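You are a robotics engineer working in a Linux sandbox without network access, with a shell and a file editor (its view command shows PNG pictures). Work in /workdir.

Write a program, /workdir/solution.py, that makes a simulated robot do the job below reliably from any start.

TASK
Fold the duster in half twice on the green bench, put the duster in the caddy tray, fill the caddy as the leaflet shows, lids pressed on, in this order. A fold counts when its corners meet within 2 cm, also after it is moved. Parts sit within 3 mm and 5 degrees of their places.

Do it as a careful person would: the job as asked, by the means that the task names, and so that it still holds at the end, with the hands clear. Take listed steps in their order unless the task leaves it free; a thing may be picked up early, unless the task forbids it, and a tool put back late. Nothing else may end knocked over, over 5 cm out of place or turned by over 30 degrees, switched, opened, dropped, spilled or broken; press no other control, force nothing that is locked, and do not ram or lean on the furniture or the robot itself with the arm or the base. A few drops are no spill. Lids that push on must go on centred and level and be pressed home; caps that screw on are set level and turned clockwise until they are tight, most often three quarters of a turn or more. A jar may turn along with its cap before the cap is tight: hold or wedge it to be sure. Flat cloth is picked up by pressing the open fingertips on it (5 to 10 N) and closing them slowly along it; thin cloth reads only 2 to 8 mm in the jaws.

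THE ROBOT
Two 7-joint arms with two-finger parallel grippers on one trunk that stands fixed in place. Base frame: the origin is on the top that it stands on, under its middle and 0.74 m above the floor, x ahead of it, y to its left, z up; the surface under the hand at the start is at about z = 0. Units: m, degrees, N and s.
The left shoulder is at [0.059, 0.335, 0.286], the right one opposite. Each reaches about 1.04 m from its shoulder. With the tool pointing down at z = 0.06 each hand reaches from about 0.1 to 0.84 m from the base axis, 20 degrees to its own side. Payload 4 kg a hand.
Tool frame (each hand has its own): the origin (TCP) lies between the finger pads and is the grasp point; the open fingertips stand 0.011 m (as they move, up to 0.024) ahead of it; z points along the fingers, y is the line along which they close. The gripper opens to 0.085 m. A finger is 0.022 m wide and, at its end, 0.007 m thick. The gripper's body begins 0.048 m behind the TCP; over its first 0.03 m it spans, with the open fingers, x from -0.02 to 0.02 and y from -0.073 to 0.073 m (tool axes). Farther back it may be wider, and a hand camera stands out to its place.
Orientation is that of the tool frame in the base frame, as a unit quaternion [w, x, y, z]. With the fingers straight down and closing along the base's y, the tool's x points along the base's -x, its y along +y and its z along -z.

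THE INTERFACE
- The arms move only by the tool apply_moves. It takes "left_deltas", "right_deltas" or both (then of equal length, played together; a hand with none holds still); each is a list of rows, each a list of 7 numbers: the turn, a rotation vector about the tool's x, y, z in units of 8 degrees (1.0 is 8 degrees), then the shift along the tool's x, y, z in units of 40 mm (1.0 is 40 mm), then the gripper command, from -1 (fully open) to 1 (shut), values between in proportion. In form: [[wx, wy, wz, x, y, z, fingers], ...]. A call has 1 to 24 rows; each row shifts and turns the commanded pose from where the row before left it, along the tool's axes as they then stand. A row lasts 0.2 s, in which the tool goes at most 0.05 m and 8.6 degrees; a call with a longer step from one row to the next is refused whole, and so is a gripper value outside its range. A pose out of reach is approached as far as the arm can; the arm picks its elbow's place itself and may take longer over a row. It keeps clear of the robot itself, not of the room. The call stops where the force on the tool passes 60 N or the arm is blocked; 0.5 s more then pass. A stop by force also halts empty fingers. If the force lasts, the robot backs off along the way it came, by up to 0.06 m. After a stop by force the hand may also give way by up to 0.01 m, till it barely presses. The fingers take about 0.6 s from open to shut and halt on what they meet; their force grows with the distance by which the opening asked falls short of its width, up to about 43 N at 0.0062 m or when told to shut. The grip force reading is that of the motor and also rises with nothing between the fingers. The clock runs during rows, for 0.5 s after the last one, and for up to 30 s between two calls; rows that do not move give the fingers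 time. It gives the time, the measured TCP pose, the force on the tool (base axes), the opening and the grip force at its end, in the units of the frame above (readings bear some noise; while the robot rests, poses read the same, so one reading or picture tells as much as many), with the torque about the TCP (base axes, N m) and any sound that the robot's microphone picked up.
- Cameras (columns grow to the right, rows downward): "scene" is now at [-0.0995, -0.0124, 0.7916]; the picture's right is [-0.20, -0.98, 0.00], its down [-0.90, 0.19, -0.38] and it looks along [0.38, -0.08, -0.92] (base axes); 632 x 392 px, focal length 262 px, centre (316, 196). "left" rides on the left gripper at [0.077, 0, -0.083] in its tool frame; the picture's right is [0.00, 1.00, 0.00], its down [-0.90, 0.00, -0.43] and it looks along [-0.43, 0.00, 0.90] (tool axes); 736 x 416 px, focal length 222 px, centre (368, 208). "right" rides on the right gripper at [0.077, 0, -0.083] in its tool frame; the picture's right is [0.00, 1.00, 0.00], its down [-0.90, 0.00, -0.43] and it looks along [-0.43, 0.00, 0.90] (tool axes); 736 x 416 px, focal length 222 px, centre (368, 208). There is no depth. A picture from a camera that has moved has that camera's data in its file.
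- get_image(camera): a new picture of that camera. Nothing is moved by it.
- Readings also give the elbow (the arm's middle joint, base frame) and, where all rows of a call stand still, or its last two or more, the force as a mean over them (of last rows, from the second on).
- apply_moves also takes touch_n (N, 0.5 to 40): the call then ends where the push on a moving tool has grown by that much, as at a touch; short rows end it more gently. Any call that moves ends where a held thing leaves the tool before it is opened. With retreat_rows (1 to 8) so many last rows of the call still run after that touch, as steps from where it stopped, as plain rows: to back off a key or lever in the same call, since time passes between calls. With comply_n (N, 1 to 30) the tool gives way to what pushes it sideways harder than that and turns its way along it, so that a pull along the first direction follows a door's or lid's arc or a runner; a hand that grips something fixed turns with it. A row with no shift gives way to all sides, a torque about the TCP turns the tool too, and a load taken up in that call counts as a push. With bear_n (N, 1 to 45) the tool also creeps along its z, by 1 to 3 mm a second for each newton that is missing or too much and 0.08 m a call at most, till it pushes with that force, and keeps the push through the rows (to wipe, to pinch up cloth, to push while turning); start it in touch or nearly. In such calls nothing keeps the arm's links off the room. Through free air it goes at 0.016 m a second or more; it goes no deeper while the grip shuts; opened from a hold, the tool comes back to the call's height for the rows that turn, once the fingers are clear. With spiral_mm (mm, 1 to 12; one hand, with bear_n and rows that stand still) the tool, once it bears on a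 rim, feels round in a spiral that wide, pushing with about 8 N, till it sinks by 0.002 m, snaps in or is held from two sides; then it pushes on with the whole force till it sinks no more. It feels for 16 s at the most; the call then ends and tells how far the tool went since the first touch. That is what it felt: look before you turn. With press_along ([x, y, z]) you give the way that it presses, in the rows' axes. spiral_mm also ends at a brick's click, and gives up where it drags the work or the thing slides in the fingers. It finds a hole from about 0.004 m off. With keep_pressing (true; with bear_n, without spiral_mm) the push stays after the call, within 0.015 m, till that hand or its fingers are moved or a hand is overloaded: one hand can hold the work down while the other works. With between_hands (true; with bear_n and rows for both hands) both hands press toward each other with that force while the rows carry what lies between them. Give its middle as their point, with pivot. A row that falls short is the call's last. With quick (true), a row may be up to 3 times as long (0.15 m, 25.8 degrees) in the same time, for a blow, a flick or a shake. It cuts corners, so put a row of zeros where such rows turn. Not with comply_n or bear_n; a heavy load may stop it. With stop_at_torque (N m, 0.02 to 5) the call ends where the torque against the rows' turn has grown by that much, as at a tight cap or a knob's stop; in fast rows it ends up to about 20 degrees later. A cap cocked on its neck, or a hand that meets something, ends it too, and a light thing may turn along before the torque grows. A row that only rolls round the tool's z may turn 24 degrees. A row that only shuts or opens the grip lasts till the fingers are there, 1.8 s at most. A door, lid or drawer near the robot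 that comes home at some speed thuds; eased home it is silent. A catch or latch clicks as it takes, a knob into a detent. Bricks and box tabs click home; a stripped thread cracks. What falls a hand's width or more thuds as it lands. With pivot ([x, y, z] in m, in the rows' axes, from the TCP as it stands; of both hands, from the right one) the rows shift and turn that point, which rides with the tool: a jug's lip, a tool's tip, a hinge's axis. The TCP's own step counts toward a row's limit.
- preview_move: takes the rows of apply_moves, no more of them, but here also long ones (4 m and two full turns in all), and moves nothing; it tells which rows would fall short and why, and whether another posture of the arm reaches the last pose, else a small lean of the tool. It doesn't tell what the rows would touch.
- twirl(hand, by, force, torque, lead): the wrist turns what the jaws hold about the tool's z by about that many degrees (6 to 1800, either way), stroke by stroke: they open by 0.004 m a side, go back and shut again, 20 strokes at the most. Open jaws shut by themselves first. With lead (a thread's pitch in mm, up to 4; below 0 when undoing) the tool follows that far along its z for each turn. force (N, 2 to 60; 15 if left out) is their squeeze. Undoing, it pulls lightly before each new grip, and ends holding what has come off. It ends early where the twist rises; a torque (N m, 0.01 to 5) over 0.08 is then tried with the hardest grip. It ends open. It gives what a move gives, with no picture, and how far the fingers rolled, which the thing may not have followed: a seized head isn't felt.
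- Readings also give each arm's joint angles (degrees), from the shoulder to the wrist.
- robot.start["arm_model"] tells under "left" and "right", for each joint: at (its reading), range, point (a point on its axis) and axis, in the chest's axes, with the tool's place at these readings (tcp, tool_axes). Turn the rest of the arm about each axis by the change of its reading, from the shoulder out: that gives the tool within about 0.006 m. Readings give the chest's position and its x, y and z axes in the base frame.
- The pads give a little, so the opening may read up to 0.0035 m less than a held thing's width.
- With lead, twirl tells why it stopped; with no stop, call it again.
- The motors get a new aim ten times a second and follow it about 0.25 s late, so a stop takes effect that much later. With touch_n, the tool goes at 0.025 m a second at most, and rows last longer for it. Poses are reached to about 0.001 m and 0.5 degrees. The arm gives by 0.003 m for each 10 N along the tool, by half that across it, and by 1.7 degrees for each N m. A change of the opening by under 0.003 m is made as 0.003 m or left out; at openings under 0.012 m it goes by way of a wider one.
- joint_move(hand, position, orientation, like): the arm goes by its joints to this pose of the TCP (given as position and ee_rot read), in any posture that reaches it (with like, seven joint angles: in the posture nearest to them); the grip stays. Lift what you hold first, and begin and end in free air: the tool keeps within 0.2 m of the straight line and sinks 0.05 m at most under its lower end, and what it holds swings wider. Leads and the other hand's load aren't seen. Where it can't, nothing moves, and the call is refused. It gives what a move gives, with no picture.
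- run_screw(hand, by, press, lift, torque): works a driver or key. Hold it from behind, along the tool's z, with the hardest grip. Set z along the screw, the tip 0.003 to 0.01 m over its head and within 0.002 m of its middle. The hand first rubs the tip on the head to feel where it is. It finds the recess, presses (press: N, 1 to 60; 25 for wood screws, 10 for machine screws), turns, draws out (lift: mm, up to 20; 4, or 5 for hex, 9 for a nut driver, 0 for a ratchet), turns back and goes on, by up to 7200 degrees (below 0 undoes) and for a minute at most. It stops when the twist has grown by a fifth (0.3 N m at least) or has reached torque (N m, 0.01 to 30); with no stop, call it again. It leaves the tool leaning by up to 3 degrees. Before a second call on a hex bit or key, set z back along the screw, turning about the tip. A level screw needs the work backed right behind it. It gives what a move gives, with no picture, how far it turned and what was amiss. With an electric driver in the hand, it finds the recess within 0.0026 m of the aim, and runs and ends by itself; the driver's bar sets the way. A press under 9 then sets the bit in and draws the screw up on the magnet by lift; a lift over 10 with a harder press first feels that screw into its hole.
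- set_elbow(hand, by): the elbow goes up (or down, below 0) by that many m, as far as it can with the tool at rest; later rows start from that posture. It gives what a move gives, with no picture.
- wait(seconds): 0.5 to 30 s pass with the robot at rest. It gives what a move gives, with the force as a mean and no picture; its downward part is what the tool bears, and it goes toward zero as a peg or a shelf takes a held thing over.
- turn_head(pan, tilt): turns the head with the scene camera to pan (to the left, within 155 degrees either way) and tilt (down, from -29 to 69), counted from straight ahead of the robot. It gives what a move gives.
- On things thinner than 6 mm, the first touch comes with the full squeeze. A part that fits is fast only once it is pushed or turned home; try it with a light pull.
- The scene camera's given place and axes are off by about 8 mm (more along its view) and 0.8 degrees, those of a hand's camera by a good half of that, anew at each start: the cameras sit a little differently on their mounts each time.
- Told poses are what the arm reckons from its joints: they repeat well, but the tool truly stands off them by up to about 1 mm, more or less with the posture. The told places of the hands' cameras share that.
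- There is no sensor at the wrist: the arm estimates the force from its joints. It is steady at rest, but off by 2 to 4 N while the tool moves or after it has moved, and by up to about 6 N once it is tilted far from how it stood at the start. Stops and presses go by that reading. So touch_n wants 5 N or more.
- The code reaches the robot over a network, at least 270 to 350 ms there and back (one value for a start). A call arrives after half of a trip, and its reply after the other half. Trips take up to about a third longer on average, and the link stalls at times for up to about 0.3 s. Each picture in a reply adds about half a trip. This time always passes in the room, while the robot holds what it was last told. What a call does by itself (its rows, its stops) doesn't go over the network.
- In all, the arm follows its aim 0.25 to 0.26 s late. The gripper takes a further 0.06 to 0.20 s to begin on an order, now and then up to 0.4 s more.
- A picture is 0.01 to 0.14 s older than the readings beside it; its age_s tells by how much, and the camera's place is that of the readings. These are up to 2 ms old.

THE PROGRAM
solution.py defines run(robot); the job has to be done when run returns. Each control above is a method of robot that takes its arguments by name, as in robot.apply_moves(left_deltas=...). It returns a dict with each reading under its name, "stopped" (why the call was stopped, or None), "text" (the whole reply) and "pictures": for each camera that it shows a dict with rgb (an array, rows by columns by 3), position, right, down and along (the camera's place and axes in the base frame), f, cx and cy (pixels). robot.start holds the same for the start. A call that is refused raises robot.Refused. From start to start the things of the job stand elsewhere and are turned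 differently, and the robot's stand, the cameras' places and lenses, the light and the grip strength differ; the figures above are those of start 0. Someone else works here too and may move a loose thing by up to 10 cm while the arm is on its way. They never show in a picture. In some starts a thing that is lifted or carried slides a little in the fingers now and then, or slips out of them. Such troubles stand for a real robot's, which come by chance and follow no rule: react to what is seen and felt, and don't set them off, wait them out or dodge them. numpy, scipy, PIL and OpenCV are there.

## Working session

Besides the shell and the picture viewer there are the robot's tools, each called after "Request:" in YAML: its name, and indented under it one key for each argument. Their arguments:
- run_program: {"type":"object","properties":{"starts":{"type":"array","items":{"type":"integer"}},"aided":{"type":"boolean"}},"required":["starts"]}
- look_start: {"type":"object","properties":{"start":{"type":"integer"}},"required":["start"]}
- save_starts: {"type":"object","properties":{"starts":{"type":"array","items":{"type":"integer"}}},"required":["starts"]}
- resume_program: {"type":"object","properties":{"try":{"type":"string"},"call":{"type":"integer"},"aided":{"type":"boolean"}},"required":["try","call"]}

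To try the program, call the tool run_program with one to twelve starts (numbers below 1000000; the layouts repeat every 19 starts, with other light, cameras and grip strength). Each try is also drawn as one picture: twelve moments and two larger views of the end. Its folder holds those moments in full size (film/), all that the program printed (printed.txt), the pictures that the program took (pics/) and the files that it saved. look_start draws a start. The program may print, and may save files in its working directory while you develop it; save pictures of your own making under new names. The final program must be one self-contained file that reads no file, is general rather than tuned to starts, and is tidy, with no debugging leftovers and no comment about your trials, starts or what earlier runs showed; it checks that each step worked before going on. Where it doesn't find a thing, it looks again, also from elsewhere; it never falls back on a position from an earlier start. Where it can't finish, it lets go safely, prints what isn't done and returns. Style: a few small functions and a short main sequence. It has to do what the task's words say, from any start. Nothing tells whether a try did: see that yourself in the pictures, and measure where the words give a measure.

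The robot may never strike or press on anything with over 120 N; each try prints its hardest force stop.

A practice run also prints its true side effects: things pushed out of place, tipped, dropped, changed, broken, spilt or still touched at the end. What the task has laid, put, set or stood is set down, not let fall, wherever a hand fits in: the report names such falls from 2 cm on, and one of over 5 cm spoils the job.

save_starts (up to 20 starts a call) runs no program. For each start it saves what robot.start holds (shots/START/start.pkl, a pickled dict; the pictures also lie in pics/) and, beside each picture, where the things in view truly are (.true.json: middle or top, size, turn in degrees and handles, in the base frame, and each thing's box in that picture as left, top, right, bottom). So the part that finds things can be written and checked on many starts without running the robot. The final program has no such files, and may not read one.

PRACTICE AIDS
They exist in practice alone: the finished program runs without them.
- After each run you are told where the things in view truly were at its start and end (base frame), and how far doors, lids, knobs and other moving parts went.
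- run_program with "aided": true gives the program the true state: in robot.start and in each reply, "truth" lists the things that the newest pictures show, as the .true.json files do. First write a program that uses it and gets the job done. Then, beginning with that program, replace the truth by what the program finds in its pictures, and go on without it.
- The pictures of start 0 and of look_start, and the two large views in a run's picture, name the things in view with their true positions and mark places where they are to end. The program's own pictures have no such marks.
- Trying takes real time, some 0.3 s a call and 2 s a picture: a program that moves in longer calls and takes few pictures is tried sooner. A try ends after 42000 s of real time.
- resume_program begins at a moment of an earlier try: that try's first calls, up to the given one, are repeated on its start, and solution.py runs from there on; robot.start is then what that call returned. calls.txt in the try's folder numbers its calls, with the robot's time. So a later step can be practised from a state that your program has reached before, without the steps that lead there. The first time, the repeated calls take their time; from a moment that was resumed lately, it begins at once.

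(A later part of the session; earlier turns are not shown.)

Request:
run_program:
  starts: [190,191,193,194,195,196,197,198,199,200,201,203]
  aided: true

```text
start 190: the program ran to its end; ended at 364 s after 163 calls; force stops 0; side effects: none; picture: runs/035_start190/film.png
truly, at the start (base frame, m): duster middle [0.365, 0.42, 0.017], its own corners [[0.29, 0.347, 0.012], [0.268, 0.432, 0.014], [0.429, 0.43, 0.001], [0.409, 0.327, 0.001]], 25% lying open; green bench top [0.375, -0.085, 0.0], turned 90.0 degrees; caddy tray top [0.415, -0.028, 0.018], turned 90.0 degrees; small oil bottle middle [0.147, -0.386, 0.015], turned -90.0 degrees; small cleaner bottle middle [0.269, -0.431, 0.015], turned 180.0 degrees; small cream bottle middle [0.278, -0.203, 0.053], turned 119.0 degrees; polish tin middle [0.195, 0.052, 0.022], turned -177.0 degrees; polish tin middle [0.272, -0.048, 0.026], turned 83.0 degrees; shine brush middle [0.187, -0.301, 0.023], turned 127.0 degrees; polish knob middle [0.357, -0.447, 0.014], turned -37.0 degrees; polish lid middle [0.466, -0.357, 0.017], turned 21.0 degrees; polish lid middle [0.201, -0.122, 0.016], turned -10.0 degrees; care caddy middle [0.415, -0.107, 0.026], turned -90.0 degrees; caddy board middle [0.365, -0.155, 0.006], turned -90.0 degrees; caddy leaflet middle [0.664, -0.065, 0.133], turned -93.0 degrees
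truly, at the end (base frame, m): duster middle [0.356, 0.217, 0.004], its own corners [[0.29, 0.293, 0.006], [0.305, 0.288, 0.001], [0.275, 0.282, 0.001], [0.292, 0.294, 0.004]], 27% lying open; green bench top [0.375, -0.085, 0.0], turned 90.0 degrees; caddy tray top [0.415, -0.028, 0.018], turned 90.0 degrees; small oil bottle middle [0.147, -0.386, 0.015], turned -90.0 degrees; small cleaner bottle middle [0.269, -0.431, 0.015], turned 180.0 degrees; small cream bottle middle [0.278, -0.203, 0.053], turned 119.0 degrees; polish tin middle [0.195, 0.052, 0.022], turned -177.0 degrees; polish tin middle [0.272, -0.048, 0.026], turned 83.0 degrees; shine brush middle [0.187, -0.301, 0.023], turned 127.0 degrees; polish knob middle [0.357, -0.447, 0.014], turned -37.0 degrees; polish lid middle [0.466, -0.357, 0.017], turned 21.0 degrees; polish lid middle [0.201, -0.122, 0.016], turned -10.0 degrees; care caddy middle [0.415, -0.107, 0.026], turned -90.0 degrees; caddy board middle [0.365, -0.155, 0.006], turned -90.0 degrees; caddy leaflet middle [0.664, -0.065, 0.133], turned -93.0 degrees
truly, parts that move: brown mailer right inner wall turns from 90 (shut) to 0 (open) degrees: 0 at the start, 0 to 0 on the way, 0 at the end; brown mailer right wall top turns from 90 (shut) to 0 (open) degrees: 0 at the start, 0 to 0 on the way, 0 at the end; brown mailer right lid wing turns from 90 (shut) to 0 (open) degrees: 0 at the start, 0 to 0 on the way, 0 at the end
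duster: the arms cannot work together there; trying again
duster: the fingers closed on nothing; trying again

start 191: the program ran to its end; ended at 435 s after 191 calls; force stops 0; side effects: none; picture: runs/035_start191/film.png
truly, at the start (base frame, m): duster middle [0.391, 0.361, 0.022], its own corners [[0.322, 0.299, 0.005], [0.308, 0.387, 0.001], [0.439, 0.337, 0.025], [0.438, 0.268, 0.001]], 20% lying open; green bench top [0.325, -0.135, 0.0], turned 90.0 degrees; caddy tray top [0.365, -0.078, 0.018], turned 90.0 degrees; small oil bottle middle [0.414, -0.489, 0.015], turned 2.0 degrees; small cleaner bottle middle [0.264, -0.383, 0.053], turned -104.0 degrees; small cream bottle middle [0.31, -0.395, 0.053], turned -90.0 degrees; polish tin middle [0.184, 0.043, 0.021], turned -31.0 degrees; polish tin middle [0.175, -0.051, 0.026], turned -46.0 degrees; shine brush middle [0.185, -0.407, 0.028], turned -102.0 degrees; polish knob middle [0.26, -0.432, 0.035], turned 76.0 degrees; polish lid middle [0.192, -0.315, 0.017], turned -172.0 degrees; polish lid middle [0.178, -0.169, 0.017], turned -65.0 degrees; caddy leaflet middle [0.593, -0.259, 0.133], turned -90.0 degrees; care caddy middle [0.365, -0.157, 0.026], turned -90.0 degrees; caddy board middle [0.315, -0.205, 0.006], turned -90.0 degrees
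truly, at the end (base frame, m): duster middle [0.333, 0.164, 0.004], its own corners [[0.264, 0.234, 0.007], [0.276, 0.236, 0.001], [0.262, 0.235, 0.003], [0.262, 0.235, 0.004]], 27% lying open; green bench top [0.325, -0.135, 0.0], turned 90.0 degrees; caddy tray top [0.365, -0.078, 0.018], turned 90.0 degrees; small oil bottle middle [0.414, -0.489, 0.015], turned 2.0 degrees; small cleaner bottle middle [0.264, -0.383, 0.053], turned -104.0 degrees; small cream bottle middle [0.31, -0.395, 0.053], turned -90.0 degrees; polish tin middle [0.184, 0.043, 0.021], turned -31.0 degrees; polish tin middle [0.175, -0.051, 0.026], turned -46.0 degrees; shine brush middle [0.185, -0.407, 0.028], turned -102.0 degrees; polish knob middle [0.26, -0.432, 0.035], turned 76.0 degrees; polish lid middle [0.192, -0.315, 0.017], turned -172.0 degrees; polish lid middle [0.178, -0.169, 0.017], turned -65.0 degrees; care caddy middle [0.365, -0.157, 0.026], turned -90.0 degrees; caddy board middle [0.315, -0.205, 0.006], turned -90.0 degrees; caddy leaflet middle [0.593, -0.259, 0.133], turned -90.0 degrees
truly, parts that move: brown mailer right inner wall turns from 90 (shut) to 0 (open) degrees: 0 at the start, 0 to 0 on the way, 0 at the end; brown mailer right lid wing turns from 90 (shut) to 0 (open) degrees: 0 at the start, 0 to 0 on the way, 0 at the end; brown mailer right outer wall turns from 90 (shut) to 0 (open) degrees: -0 at the start, -0 to -0 on the way, -0 at the end; brown mailer right wall top turns from 90 (shut) to 0 (open) degrees: 0 at the start, 0 to 0 on the way, 0 at the end; brown mailer right front ear turns from 90 (shut) to 0 (open) degrees: -0 at the start, -0 to -0 on the way, -0 at the end

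start 193: the program ran to its end; ended at 11 s after 7 calls; force stops 0; side effects: none; picture: runs/035_start193/film.png
truly, at the start (base frame, m): duster middle [0.337, 0.361, 0.019], its own corners [[0.265, 0.293, 0.001], [0.25, 0.381, 0.011], [0.421, 0.374, 0.001], [0.403, 0.288, 0.001]], 23% lying open; green bench top [0.325, -0.135, 0.0], turned 90.0 degrees; caddy tray top [0.365, -0.078, 0.018], turned 90.0 degrees; small oil bottle middle [0.47, -0.489, 0.015], turned 2.0 degrees; small cream bottle middle [0.443, -0.368, 0.053], turned 72.0 degrees; polish tin middle [0.2, -0.01, 0.026], turned -90.0 degrees; polish tin middle [0.171, -0.096, 0.026], turned 12.0 degrees; shine brush middle [0.178, -0.351, 0.028], turned -77.0 degrees; polish knob middle [0.381, -0.396, 0.035], turned -117.0 degrees; polish lid middle [0.2, -0.267, 0.017], turned 90.0 degrees; polish lid middle [0.166, -0.17, 0.017], turned 173.0 degrees; caddy leaflet middle [0.616, -0.127, 0.133], turned -89.0 degrees; care caddy middle [0.365, -0.157, 0.026], turned -90.0 degrees; caddy board middle [0.315, -0.205, 0.006], turned -90.0 degrees
truly, at the end (base frame, m): duster middle [0.337, 0.361, 0.019], its own corners [[0.265, 0.293, 0.001], [0.25, 0.381, 0.011], [0.421, 0.374, 0.001], [0.403, 0.288, 0.001]], 23% lying open; green bench top [0.325, -0.135, 0.0], turned 90.0 degrees; caddy tray top [0.365, -0.078, 0.018], turned 90.0 degrees; small oil bottle middle [0.47, -0.489, 0.015], turned 2.0 degrees; small cream bottle middle [0.443, -0.368, 0.053], turned 72.0 degrees; polish tin middle [0.2, -0.01, 0.026], turned -90.0 degrees; polish tin middle [0.171, -0.096, 0.026], turned 12.0 degrees; shine brush middle [0.178, -0.351, 0.028], turned -77.0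 degrees; polish knob middle [0.381, -0.396, 0.035], turned -117.0 degrees; polish lid middle [0.2, -0.267, 0.017], turned 90.0 degrees; polish lid middle [0.166, -0.17, 0.017], turned 173.0 degrees; caddy leaflet middle [0.616, -0.127, 0.133], turned -89.0 degrees; care caddy middle [0.365, -0.157, 0.026], turned -90.0 degrees; caddy board middle [0.315, -0.205, 0.006], turned -90.0 degrees
Not done: fold the duster and put it in the tray, fill the caddy (the left arm has no clear way to [0.4  0.35 0.2 ]).

start 194: the program ran to its end; ended at 393 s after 161 calls; force stops 0; side effects: none; picture: runs/035_start194/film.png
truly, at the start (base frame, m): duster middle [0.388, 0.344, 0.018], its own corners [[0.303, 0.277, 0.014], [0.295, 0.354, 0.008], [0.446, 0.356, 0.001], [0.433, 0.251, 0.001]], 21% lying open; green bench top [0.375, -0.135, 0.0], turned 90.0 degrees; caddy tray top [0.415, -0.078, 0.018], turned 90.0 degrees; small oil bottle middle [0.364, -0.49, 0.015], turned 2.0 degrees; small cleaner bottle middle [0.482, -0.374, 0.053], turned 83.0 degrees; small cream bottle middle [0.434, -0.481, 0.015], turned -1.0 degrees; polish tin middle [0.222, 0.009, 0.026], turned -70.0 degrees; polish tin middle [0.329, -0.39, 0.026], turned -174.0 degrees; shine brush middle [0.206, -0.412, 0.028], turned 162.0 degrees; polish knob middle [0.495, -0.502, 0.014], turned 0.0 degrees; polish lid middle [0.21, -0.311, 0.017], turned 163.0 degrees; polish lid middle [0.25, -0.181, 0.017], turned 90.0 degrees; caddy board middle [0.365, -0.205, 0.006], turned -90.0 degrees; care caddy middle [0.415, -0.157, 0.026], turned -90.0 degrees; caddy leaflet middle [0.661, -0.147, 0.133], turned -88.0 degrees
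truly, at the end (base frame, m): duster middle [0.358, 0.166, 0.004], its own corners [[0.289, 0.234, 0.006], [0.301, 0.238, 0.001], [0.288, 0.241, 0.002], [0.288, 0.236, 0.004]], 26% lying open; green bench top [0.375, -0.135, 0.0], turned 90.0 degrees; caddy tray top [0.415, -0.078, 0.018], turned 90.0 degrees; small oil bottle middle [0.364, -0.49, 0.015], turned 2.0 degrees; small cleaner bottle middle [0.482, -0.374, 0.053], turned 83.0 degrees; small cream bottle middle [0.434, -0.481, 0.015], turned -1.0 degrees; polish tin middle [0.222, 0.009, 0.026], turned -70.0 degrees; polish tin middle [0.329, -0.39, 0.026], turned -174.0 degrees; shine brush middle [0.206, -0.412, 0.028], turned 162.0 degrees; polish knob middle [0.495, -0.502, 0.014], turned 0.0 degrees; polish lid middle [0.21, -0.311, 0.017], turned 163.0 degrees; polish lid middle [0.25, -0.181, 0.017], turned 90.0 degrees; care caddy middle [0.415, -0.157, 0.026], turned -90.0 degrees; caddy board middle [0.365, -0.205, 0.006], turned -90.0 degrees; caddy leaflet middle [0.661, -0.147, 0.133], turned -88.0 degrees
truly, parts that move: brown mailer right inner wall turns from 90 (shut) to 0 (open) degrees: 0 at the start, 0 to 0 on the way, 0 at the end; brown mailer right wall top turns from 90 (shut) to 0 (open) degrees: 0 at the start, 0 to 0 on the way, 0 at the end; brown mailer right lid wing turns from 90 (shut) to 0 (open) degrees: 0 at the start, 0 to 0 on the way, 0 at the end; brown mailer right front ear turns from 90 (shut) to 0 (open) degrees: -0 at the start, -0 to -0 on the way, -0 at the end

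start 195: the program ran to its end; ended at 403 s after 176 calls; force stops 0; side effects: none; picture: runs/035_start195/film.png
truly, at the start (base frame, m): duster middle [0.403, 0.285, 0.016], its own corners [[0.307, 0.26, 0.001], [0.335, 0.346, 0.01], [0.473, 0.257, 0.001], [0.415, 0.185, 0.001]], 25% lying open; green bench top [0.375, -0.185, 0.0], turned 90.0 degrees; caddy tray top [0.415, -0.128, 0.018], turned 90.0 degrees; small oil bottle middle [0.269, -0.388, 0.053], turned 101.0 degrees; small cleaner bottle middle [0.571, -0.51, 0.015], turned -112.0 degrees; small cream bottle middle [0.47, -0.549, 0.015], turned -179.0 degrees; polish tin middle [0.208, -0.05, 0.026], turned -23.0 degrees; polish tin middle [0.192, -0.128, 0.021], turned -96.0 degrees; shine brush middle [0.194, -0.45, 0.025], turned 162.0 degrees; polish knob middle [0.315, -0.553, 0.014], turned -170.0 degrees; polish lid middle [0.228, -0.31, 0.017], turned 36.0 degrees; polish lid middle [0.25, -0.231, 0.017], turned 90.0 degrees; care caddy middle [0.415, -0.207, 0.026], turned -90.0 degrees; caddy board middle [0.365, -0.255, 0.006], turned -90.0 degrees; caddy leaflet middle [0.666, -0.245, 0.133], turned -91.0 degrees
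truly, at the end (base frame, m): duster middle [0.354, 0.114, 0.005], its own corners [[0.287, 0.188, 0.003], [0.313, 0.191, 0.001], [0.259, 0.161, 0.001], [0.286, 0.187, 0.001]], 28% lying open; green bench top [0.375, -0.185, 0.0], turned 90.0 degrees; caddy tray top [0.415, -0.128, 0.018], turned 90.0 degrees; small oil bottle middle [0.269, -0.388, 0.053], turned 101.0 degrees; small cleaner bottle middle [0.571, -0.51, 0.015], turned -112.0 degrees; small cream bottle middle [0.47, -0.549, 0.015], turned -179.0 degrees; polish tin middle [0.208, -0.05, 0.026], turned -23.0 degrees; polish tin middle [0.192, -0.128, 0.021], turned -96.0 degrees; shine brush middle [0.194, -0.45, 0.025], turned 162.0 degrees; polish knob middle [0.315, -0.553, 0.014], turned -170.0 degrees; polish lid middle [0.228, -0.31, 0.017], turned 36.0 degrees; polish lid middle [0.25, -0.231, 0.017], turned 90.0 degrees; care caddy middle [0.415, -0.207, 0.026], turned -90.0 degrees; caddy board middle [0.365, -0.255, 0.006], turned -90.0 degrees; caddy leaflet middle [0.666, -0.245, 0.133], turned -91.0 degrees
truly, parts that move: brown mailer right inner wall turns from 90 (shut) to 0 (open) degrees: 0 at the start, 0 to 0 on the way, 0 at the end; brown mailer right wall top turns from 90 (shut) to 0 (open) degrees: 0 at the start, 0 to 0 on the way, 0 at the end; brown mailer right outer wall turns from 90 (shut) to 0 (open) degrees: -0 at the start, -0 to -0 on the way, -0 at the end; brown mailer right lid wing turns from 90 (shut) to 0 (open) degrees: 0 at the start, 0 to 0 on the way, 0 at the end; brown mailer right front ear turns from 90 (shut) to 0 (open) degrees: -0 at the start, -0 to -0 on the way, -0 at the end

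start 196: the program ran to its end; ended at 425 s after 178 calls; force stops 0; side effects: none; picture: runs/035_start196/film.png
truly, at the start (base frame, m): duster middle [0.351, 0.312, 0.018], its own corners [[0.27, 0.253, 0.003], [0.262, 0.338, 0.017], [0.457, 0.339, 0.001], [0.426, 0.237, 0.001]], 25% lying open; green bench top [0.375, -0.185, 0.0], turned 90.0 degrees; caddy tray top [0.415, -0.128, 0.018], turned 90.0 degrees; small oil bottle middle [0.218, -0.531, 0.015], turned 0.0 degrees; small cleaner bottle middle [0.213, -0.439, 0.053], turned -131.0 degrees; small cream bottle middle [0.378, -0.417, 0.053], turned -77.0 degrees; polish tin middle [0.216, -0.031, 0.026], turned -171.0 degrees; polish tin middle [0.275, -0.105, 0.026], turned -167.0 degrees; shine brush middle [0.443, -0.52, 0.014], turned 6.0 degrees; polish knob middle [0.312, -0.48, 0.035], turned 154.0 degrees; polish lid middle [0.24, -0.338, 0.017], turned 67.0 degrees; polish lid middle [0.2, -0.24, 0.015], turned 103.0 degrees; caddy leaflet middle [0.652, -0.183, 0.133], turned -89.0 degrees; care caddy middle [0.415, -0.207, 0.026], turned -90.0 degrees; caddy board middle [0.365, -0.255, 0.006], turned -90.0 degrees
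truly, at the end (base frame, m): duster middle [0.356, 0.113, 0.004], its own corners [[0.288, 0.189, 0.006], [0.295, 0.182, 0.001], [0.272, 0.173, 0.001], [0.289, 0.186, 0.005]], 27% lying open; green bench top [0.375, -0.185, 0.0], turned 90.0 degrees; caddy tray top [0.415, -0.128, 0.018], turned 90.0 degrees; small oil bottle middle [0.218, -0.531, 0.015], turned 0.0 degrees; small cleaner bottle middle [0.213, -0.439, 0.053], turned -131.0 degrees; small cream bottle middle [0.378, -0.417, 0.053], turned -77.0 degrees; polish tin middle [0.216, -0.031, 0.026], turned -171.0 degrees; polish tin middle [0.275, -0.105, 0.026], turned -167.0 degrees; shine brush middle [0.443, -0.52, 0.014], turned 6.0 degrees; polish knob middle [0.312, -0.48, 0.035], turned 154.0 degrees; polish lid middle [0.24, -0.338, 0.017], turned 67.0 degrees; polish lid middle [0.2, -0.24, 0.015], turned 103.0 degrees; care caddy middle [0.415, -0.207, 0.026], turned -90.0 degrees; caddy board middle [0.365, -0.255, 0.006], turned -90.0 degrees; caddy leaflet middle [0.652, -0.183, 0.133], turned -89.0 degrees
truly, parts that move: brown mailer right inner wall turns from 90 (shut) to 0 (open) degrees: 0 at the start, 0 to 0 on the way, 0 at the end; brown mailer right wall top turns from 90 (shut) to 0 (open) degrees: 0 at the start, 0 to 0 on the way, 0 at the end; brown mailer right outer wall turns from 90 (shut) to 0 (open) degrees: -0 at the start, -0 to -0 on the way, -0 at the end; brown mailer right lid wing turns from 90 (shut) to 0 (open) degrees: 0 at the start, 0 to 0 on the way, 0 at the end

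start 197: the program ran to its end; ended at 341 s after 149 calls; force stops 0; side effects: none; picture: runs/035_start197/film.png
truly, at the start (base frame, m): duster middle [0.412, 0.358, 0.016], its own corners [[0.336, 0.304, 0.001], [0.322, 0.392, 0.011], [0.485, 0.348, 0.001], [0.445, 0.264, 0.001]], 25% lying open; green bench top [0.375, -0.085, 0.0], turned 90.0 degrees; caddy tray top [0.415, -0.028, 0.018], turned 90.0 degrees; small oil bottle middle [0.386, -0.407, 0.041], turned -50.0 degrees; small cleaner bottle middle [0.522, -0.345, 0.053], turned -94.0 degrees; small cream bottle middle [0.328, -0.431, 0.015], turned 0.0 degrees; polish tin middle [0.231, 0.093, 0.021], turned -31.0 degrees; polish tin middle [0.213, -0.015, 0.026], turned -40.0 degrees; shine brush middle [0.209, -0.311, 0.028], turned 47.0 degrees; polish knob middle [0.218, -0.386, 0.035], turned -31.0 degrees; polish lid middle [0.25, -0.217, 0.017], turned 90.0 degrees; polish lid middle [0.25, -0.131, 0.017], turned 90.0 degrees; caddy leaflet middle [0.648, -0.082, 0.133], turned -92.0 degrees; care caddy middle [0.415, -0.107, 0.026], turned -90.0 degrees; caddy board middle [0.365, -0.155, 0.006], turned -90.0 degrees
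truly, at the end (base frame, m): duster middle [0.352, 0.213, 0.005], its own corners [[0.288, 0.286, 0.003], [0.301, 0.293, 0.001], [0.26, 0.266, 0.001], [0.288, 0.28, 0.002]], 29% lying open; green bench top [0.375, -0.085, 0.0], turned 90.0 degrees; caddy tray top [0.415, -0.029, 0.018], turned 90.0 degrees; small oil bottle middle [0.386, -0.407, 0.041], turned -50.0 degrees; small cleaner bottle middle [0.522, -0.345, 0.053], turned -94.0 degrees; small cream bottle middle [0.328, -0.431, 0.015], turned 0.0 degrees; polish tin middle [0.231, 0.093, 0.021], turned -31.0 degrees; polish tin middle [0.213, -0.015, 0.026], turned -40.0 degrees; shine brush middle [0.209, -0.311, 0.028], turned 47.0 degrees; polish knob middle [0.218, -0.386, 0.035], turned -31.0 degrees; polish lid middle [0.25, -0.217, 0.017], turned 90.0 degrees; polish lid middle [0.25, -0.131, 0.017], turned 90.0 degrees; care caddy middle [0.415, -0.108, 0.026], turned -90.0 degrees; caddy board middle [0.365, -0.155, 0.006], turned -90.0 degrees; caddy leaflet middle [0.648, -0.082, 0.133], turned -92.0 degrees
truly, parts that move: brown mailer right inner wall turns from 90 (shut) to 0 (open) degrees: 0 at the start, 0 to 0 on the way, 0 at the end; brown mailer right outer wall turns from 90 (shut) to 0 (open) degrees: -0 at the start, -0 to -0 on the way, -0 at the end; brown mailer right wall top turns from 90 (shut) to 0 (open) degrees: 0 at the start, 0 to 0 on the way, 0 at the end

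start 198: the program ran to its end; ended at 440 s after 185 calls; force stops 0; side effects: none; picture: runs/035_start198/film.png
truly, at the start (base frame, m): duster middle [0.329, 0.331, 0.017], its own corners [[0.239, 0.271, 0.006], [0.24, 0.351, 0.009], [0.41, 0.35, 0.001], [0.349, 0.234, 0.001]], 25% lying open; green bench top [0.375, -0.185, 0.0], turned 90.0 degrees; caddy tray top [0.415, -0.128, 0.018], turned 90.0 degrees; small oil bottle middle [0.452, -0.418, 0.053], turned -179.0 degrees; small cleaner bottle middle [0.504, -0.44, 0.053], turned -78.0 degrees; small cream bottle middle [0.315, -0.532, 0.015], turned -176.0 degrees; polish tin middle [0.256, -0.041, 0.026], turned -117.0 degrees; polish tin middle [0.25, -0.145, 0.026], turned -90.0 degrees; shine brush middle [0.165, -0.433, 0.014], turned 77.0 degrees; polish knob middle [0.373, -0.43, 0.035], turned 89.0 degrees; polish lid middle [0.221, -0.317, 0.017], turned -162.0 degrees; polish lid middle [0.214, -0.237, 0.017], turned 175.0 degrees; care caddy middle [0.415, -0.207, 0.026], turned -90.0 degrees; caddy leaflet middle [0.675, -0.188, 0.133], turned -90.0 degrees; caddy board middle [0.365, -0.255, 0.006], turned -90.0 degrees
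truly, at the end (base frame, m): duster middle [0.366, 0.117, 0.006], its own corners [[0.305, 0.194, 0.001], [0.317, 0.194, 0.001], [0.287, 0.183, 0.001], [0.315, 0.153, 0.004]], 27% lying open; green bench top [0.375, -0.185, 0.0], turned 90.0 degrees; caddy tray top [0.415, -0.128, 0.018], turned 90.0 degrees; small oil bottle middle [0.452, -0.418, 0.053], turned -179.0 degrees; small cleaner bottle middle [0.504, -0.44, 0.053], turned -78.0 degrees; small cream bottle middle [0.315, -0.532, 0.015], turned -176.0 degrees; polish tin middle [0.256, -0.041, 0.026], turned -117.0 degrees; polish tin middle [0.25, -0.145, 0.026], turned -90.0 degrees; polish knob middle [0.373, -0.43, 0.035], turned 89.0 degrees; polish lid middle [0.221, -0.317, 0.017], turned -162.0 degrees; polish lid middle [0.214, -0.237, 0.017], turned 175.0 degrees; care caddy middle [0.415, -0.207, 0.026], turned -90.0 degrees; caddy board middle [0.365, -0.255, 0.006], turned -90.0 degrees; caddy leaflet middle [0.675, -0.188, 0.133], turned -90.0 degrees
truly, parts that move: brown mailer right inner wall turns from 90 (shut) to 0 (open) degrees: 0 at the start, 0 to 0 on the way, 0 at the end; brown mailer right wall top turns from 90 (shut) to 0 (open) degrees: 0 at the start, 0 to 0 on the way, 0 at the end; brown mailer right lid wing turns from 90 (shut) to 0 (open) degrees: 0 at the start, 0 to 0 on the way, 0 at the end

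start 199: the program ran to its end; ended at 502 s after 223 calls; force stops 0; side effects: none; picture: runs/035_start199/film.png
truly, at the start (base frame, m): duster middle [0.386, 0.369, 0.02], its own corners [[0.314, 0.285, 0.023], [0.292, 0.362, 0.003], [0.452, 0.376, 0.001], [0.446, 0.29, 0.001]], 22% lying open; green bench top [0.325, -0.135, 0.0], turned 90.0 degrees; caddy tray top [0.365, -0.078, 0.018], turned 90.0 degrees; small oil bottle middle [0.375, -0.395, 0.053], turned -90.0 degrees; small cleaner bottle middle [0.304, -0.398, 0.053], turned 67.0 degrees; small cream bottle middle [0.253, -0.502, 0.015], turned 0.0 degrees; polish tin middle [0.163, 0.011, 0.026], turned -155.0 degrees; polish tin middle [0.192, -0.105, 0.026], turned 150.0 degrees; polish knob middle [0.451, -0.387, 0.035], turned 124.0 degrees; polish lid middle [0.2, -0.267, 0.017], turned 90.0 degrees; polish lid middle [0.2, -0.181, 0.017], turned 90.0 degrees; caddy leaflet middle [0.613, -0.191, 0.133], turned -88.0 degrees; care caddy middle [0.365, -0.157, 0.026], turned -90.0 degrees; caddy board middle [0.315, -0.205, 0.006], turned -90.0 degrees
truly, at the end (base frame, m): duster middle [0.439, 0.305, 0.004], its own corners [[0.605, 0.193, 0.001], [0.333, 0.147, 0.001], [0.305, 0.428, 0.001], [0.536, 0.468, 0.002]], 85% lying open; green bench top [0.325, -0.135, 0.0], turned 90.0 degrees; caddy tray top [0.365, -0.078, 0.018], turned 90.0 degrees; small oil bottle middle [0.375, -0.395, 0.053], turned -90.0 degrees; small cleaner bottle middle [0.304, -0.398, 0.053], turned 67.0 degrees; small cream bottle middle [0.253, -0.502, 0.015], turned 0.0 degrees; polish tin middle [0.163, 0.011, 0.026], turned -155.0 degrees; polish tin middle [0.192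, -0.105, 0.026], turned 150.0 degrees; shine brush middle [0.139, -0.432, 0.024], turned -153.0 degrees; polish knob middle [0.451, -0.387, 0.035], turned 124.0 degrees; polish lid middle [0.2, -0.267, 0.017], turned 90.0 degrees; polish lid middle [0.2, -0.181, 0.017], turned 90.0 degrees; care caddy middle [0.365, -0.157, 0.026], turned -90.0 degrees; caddy board middle [0.315, -0.205, 0.006], turned -90.0 degrees; caddy leaflet middle [0.613, -0.191, 0.133], turned -88.0 degrees; leather coin purse middle [0.355, 0.546, 0.008], turned -4.0 degrees
truly, parts that move: brown mailer right inner wall turns from 90 (shut) to 0 (open) degrees: 0 at the start, 0 to 0 on the way, 0 at the end; brown mailer right wall top turns from 90 (shut) to 0 (open) degrees: 0 at the start, 0 to 0 on the way, 0 at the end; brown mailer right lid wing turns from 90 (shut) to 0 (open) degrees: 0 at the start, 0 to 0 on the way, 0 at the end; brown mailer right outer wall turns from 90 (shut) to 0 (open) degrees: -0 at the start, -0 to -0 on the way, -0 at the end; brown mailer right back ear turns from 90 (shut) to 0 (open) degrees: 0 at the start, 0 to 0 on the way, 0 at the end

start 200: the program ran to its end; ended at 429 s after 179 calls; force stops 0; side effects: none; picture: runs/035_start200/film.png
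truly, at the start (base frame, m): duster middle [0.442, 0.405, 0.019], its own corners [[0.345, 0.358, 0.005], [0.353, 0.431, 0.021], [0.513, 0.407, 0.001], [0.47, 0.313, 0.001]], 22% lying open; green bench top [0.375, -0.085, 0.0], turned 90.0 degrees; caddy tray top [0.415, -0.028, 0.018], turned 90.0 degrees; small oil bottle middle [0.474, -0.448, 0.015], turned -1.0 degrees; small cleaner bottle middle [0.471, -0.32, 0.053], turned -169.0 degrees; small cream bottle middle [0.401, -0.351, 0.053], turned 106.0 degrees; polish tin middle [0.228, 0.046, 0.026], turned 33.0 degrees; polish tin middle [0.194, -0.053, 0.022], turned -79.0 degrees; shine brush middle [0.222, -0.296, 0.028], turned 14.0 degrees; polish knob middle [0.265, -0.365, 0.035], turned 45.0 degrees; polish lid middle [0.198, -0.215, 0.015], turned -52.0 degrees; polish lid middle [0.208, -0.129, 0.017], turned -84.0 degrees; care caddy middle [0.415, -0.107, 0.026], turned -90.0 degrees; caddy board middle [0.365, -0.155, 0.006], turned -90.0 degrees; caddy leaflet middle [0.66, -0.137, 0.133], turned -85.0 degrees
truly, at the end (base frame, m): duster middle [0.394, 0.229, 0.004], its own corners [[0.325, 0.302, 0.006], [0.333, 0.298, 0.001], [0.319, 0.296, 0.006], [0.323, 0.299, 0.006]], 27% lying open; green bench top [0.375, -0.085, 0.0], turned 90.0 degrees; caddy tray top [0.415, -0.028, 0.018], turned 90.0 degrees; small oil bottle middle [0.474, -0.448, 0.015], turned -1.0 degrees; small cleaner bottle middle [0.471, -0.32, 0.053], turned -169.0 degrees; small cream bottle middle [0.401, -0.351, 0.053], turned 106.0 degrees; polish tin middle [0.228, 0.046, 0.026], turned 33.0 degrees; polish tin middle [0.194, -0.053, 0.022], turned -79.0 degrees; shine brush middle [0.222, -0.296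, 0.028], turned 14.0 degrees; polish knob middle [0.265, -0.365, 0.035], turned 45.0 degrees; polish lid middle [0.198, -0.215, 0.015], turned -52.0 degrees; polish lid middle [0.208, -0.129, 0.017], turned -84.0 degrees; care caddy middle [0.415, -0.107, 0.026], turned -90.0 degrees; caddy board middle [0.365, -0.155, 0.006], turned -90.0 degrees; caddy leaflet middle [0.66, -0.137, 0.133], turned -85.0 degrees
truly, parts that move: brown mailer right inner wall turns from 90 (shut) to 0 (open) degrees: 0 at the start, 0 to 0 on the way, 0 at the end; brown mailer right wall top turns from 90 (shut) to 0 (open) degrees: 0 at the start, 0 to 0 on the way, 0 at the end; brown mailer right lid wing turns from 90 (shut) to 0 (open) degrees: 0 at the start, 0 to 0 on the way, 0 at the end

start 201: the program ran to its end; ended at 475 s after 185 calls; force stops 0; side effects: none; picture: runs/035_start201/film.png
truly, at the start (base frame, m): duster middle [0.379, 0.326, 0.018], its own corners [[0.305, 0.291, 0.001], [0.297, 0.374, 0.004], [0.428, 0.318, 0.001], [0.387, 0.228, 0.001]], 25% lying open; green bench top [0.325, -0.135, 0.0], turned 90.0 degrees; caddy tray top [0.365, -0.078, 0.018], turned 90.0 degrees; small oil bottle middle [0.445, -0.492, 0.015], turned -1.0 degrees; small cleaner bottle middle [0.375, -0.374, 0.053], turned 85.0 degrees; small cream bottle middle [0.338, -0.421, 0.053], turned -10.0 degrees; polish tin middle [0.2, -0.01, 0.026], turned -90.0 degrees; polish tin middle [0.2, -0.095, 0.026], turned -90.0 degrees; shine brush middle [0.157, -0.412, 0.028], turned 84.0 degrees; polish knob middle [0.271, -0.419, 0.035], turned 89.0 degrees; polish lid middle [0.188, -0.288, 0.017], turned -101.0 degrees; polish lid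 middle [0.171, -0.174, 0.017], turned 169.0 degrees; caddy leaflet middle [0.609, -0.124, 0.133], turned -85.0 degrees; care caddy middle [0.365, -0.157, 0.026], turned -90.0 degrees; caddy board middle [0.315, -0.205, 0.006], turned -90.0 degrees
truly, at the end (base frame, m): duster middle [0.332, 0.162, 0.004], its own corners [[0.265, 0.235, 0.004], [0.27, 0.232, 0.001], [0.249, 0.222, 0.001], [0.266, 0.238, 0.002]], 27% lying open; green bench top [0.325, -0.135, 0.0], turned 90.0 degrees; caddy tray top [0.365, -0.078, 0.018], turned 90.0 degrees; small oil bottle middle [0.445, -0.492, 0.015], turned -1.0 degrees; small cleaner bottle middle [0.375, -0.374, 0.053], turned 85.0 degrees; small cream bottle middle [0.338, -0.421, 0.053], turned -10.0 degrees; polish tin middle [0.2, -0.01, 0.026], turned -90.0 degrees; polish tin middle [0.2, -0.095, 0.026], turned -90.0 degrees; shine brush middle [0.157, -0.412, 0.028], turned 84.0 degrees; polish knob middle [0.271, -0.419, 0.035], turned 89.0 degrees; polish lid middle [0.188, -0.288, 0.017], turned -101.0 degrees; polish lid middle [0.171, -0.174, 0.017], turned 169.0 degrees; care caddy middle [0.365, -0.157, 0.026], turned -90.0 degrees; caddy board middle [0.315, -0.205, 0.006], turned -90.0 degrees; caddy leaflet middle [0.609, -0.124, 0.133], turned -85.0 degrees
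truly, parts that move: brown mailer right inner wall turns from 90 (shut) to 0 (open) degrees: 0 at the start, 0 to 0 on the way, 0 at the end; brown mailer right outer wall turns from 90 (shut) to 0 (open) degrees: -0 at the start, -0 to -0 on the way, -0 at the end; brown mailer right lid wing turns from 90 (shut) to 0 (open) degrees: 0 at the start, 0 to 0 on the way, 0 at the end; brown mailer right back ear turns from 90 (shut) to 0 (open) degrees: 0 at the start, 0 to 0 on the way, 0 at the end; brown mailer right wall top turns from 90 (shut) to 0 (open) degrees: 0 at the start, 0 to 0 on the way, 0 at the end; brown mailer right front ear turns from 90 (shut) to 0 (open) degrees: -0 at the start, -0 to -0 on the way, -0 at the end

start 203: the program ran to its end; ended at 343 s after 151 calls; force stops 0; side effects: none; picture: runs/035_start203/film.png
truly, at the start (base frame, m): duster middle [0.453, 0.41, 0.02], its own corners [[0.364, 0.356, 0.011], [0.371, 0.443, 0.003], [0.518, 0.391, 0.001], [0.481, 0.316, 0.001]], 21% lying open; green bench top [0.375, -0.085, 0.0], turned 90.0 degrees; caddy tray top [0.415, -0.028, 0.018], turned 90.0 degrees; small oil bottle middle [0.475, -0.372, 0.053], turned 134.0 degrees; small cleaner bottle middle [0.365, -0.335, 0.053], turned 68.0 degrees; small cream bottle middle [0.164, -0.337, 0.015], turned 89.0 degrees; polish tin middle [0.271, 0.028, 0.026], turned -87.0 degrees; polish tin middle [0.195, 0.014, 0.022], turned -17.0 degrees; shine brush middle [0.276, -0.332, 0.028], turned 4.0 degrees; polish knob middle [0.318, -0.459, 0.014], turned 170.0 degrees; polish lid middle [0.25, -0.217, 0.017], turned 90.0 degrees; polish lid middle [0.215, -0.116, 0.017], turned -87.0 degrees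; care caddy middle [0.415, -0.107, 0.026], turned -90.0 degrees; caddy board middle [0.365, -0.155, 0.006], turned -90.0 degrees; caddy leaflet middle [0.65, -0.174, 0.133], turned -89.0 degrees
truly, at the end (base frame, m): duster middle [0.356, 0.214, 0.004], its own corners [[0.29, 0.288, 0.004], [0.3, 0.285, 0.001], [0.277, 0.277, 0.001], [0.275, 0.271, 0.001]], 27% lying open; green bench top [0.375, -0.085, 0.0], turned 90.0 degrees; caddy tray top [0.415, -0.028, 0.018], turned 90.0 degrees; small oil bottle middle [0.475, -0.372, 0.053], turned 134.0 degrees; small cleaner bottle middle [0.365, -0.335, 0.053], turned 68.0 degrees; small cream bottle middle [0.164, -0.337, 0.015], turned 89.0 degrees; polish tin middle [0.271, 0.028, 0.026], turned -88.0 degrees; polish tin middle [0.195, 0.014, 0.022], turned -17.0 degrees; shine brush middle [0.276, -0.332, 0.028], turned 3.0 degrees; polish knob middle [0.318, -0.459, 0.014], turned 170.0 degrees; polish lid middle [0.25, -0.217, 0.017], turned 90.0 degrees; polish lid middle [0.215, -0.116, 0.017], turned -87.0 degrees; care caddy middle [0.415, -0.107, 0.026], turned -90.0 degrees; caddy board middle [0.365, -0.155, 0.006], turned -90.0 degrees; caddy leaflet middle [0.65, -0.174, 0.133], turned -89.0 degrees
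truly, parts that move: brown mailer right inner wall turns from 90 (shut) to 0 (open) degrees: 0 at the start, 0 to 0 on the way, 0 at the end; brown mailer right wall top turns from 90 (shut) to 0 (open) degrees: 0 at the start, 0 to 0 on the way, 0 at the end; brown mailer right lid wing turns from 90 (shut) to 0 (open) degrees: 0 at the start, 0 to 0 on the way, 0 at the end
```

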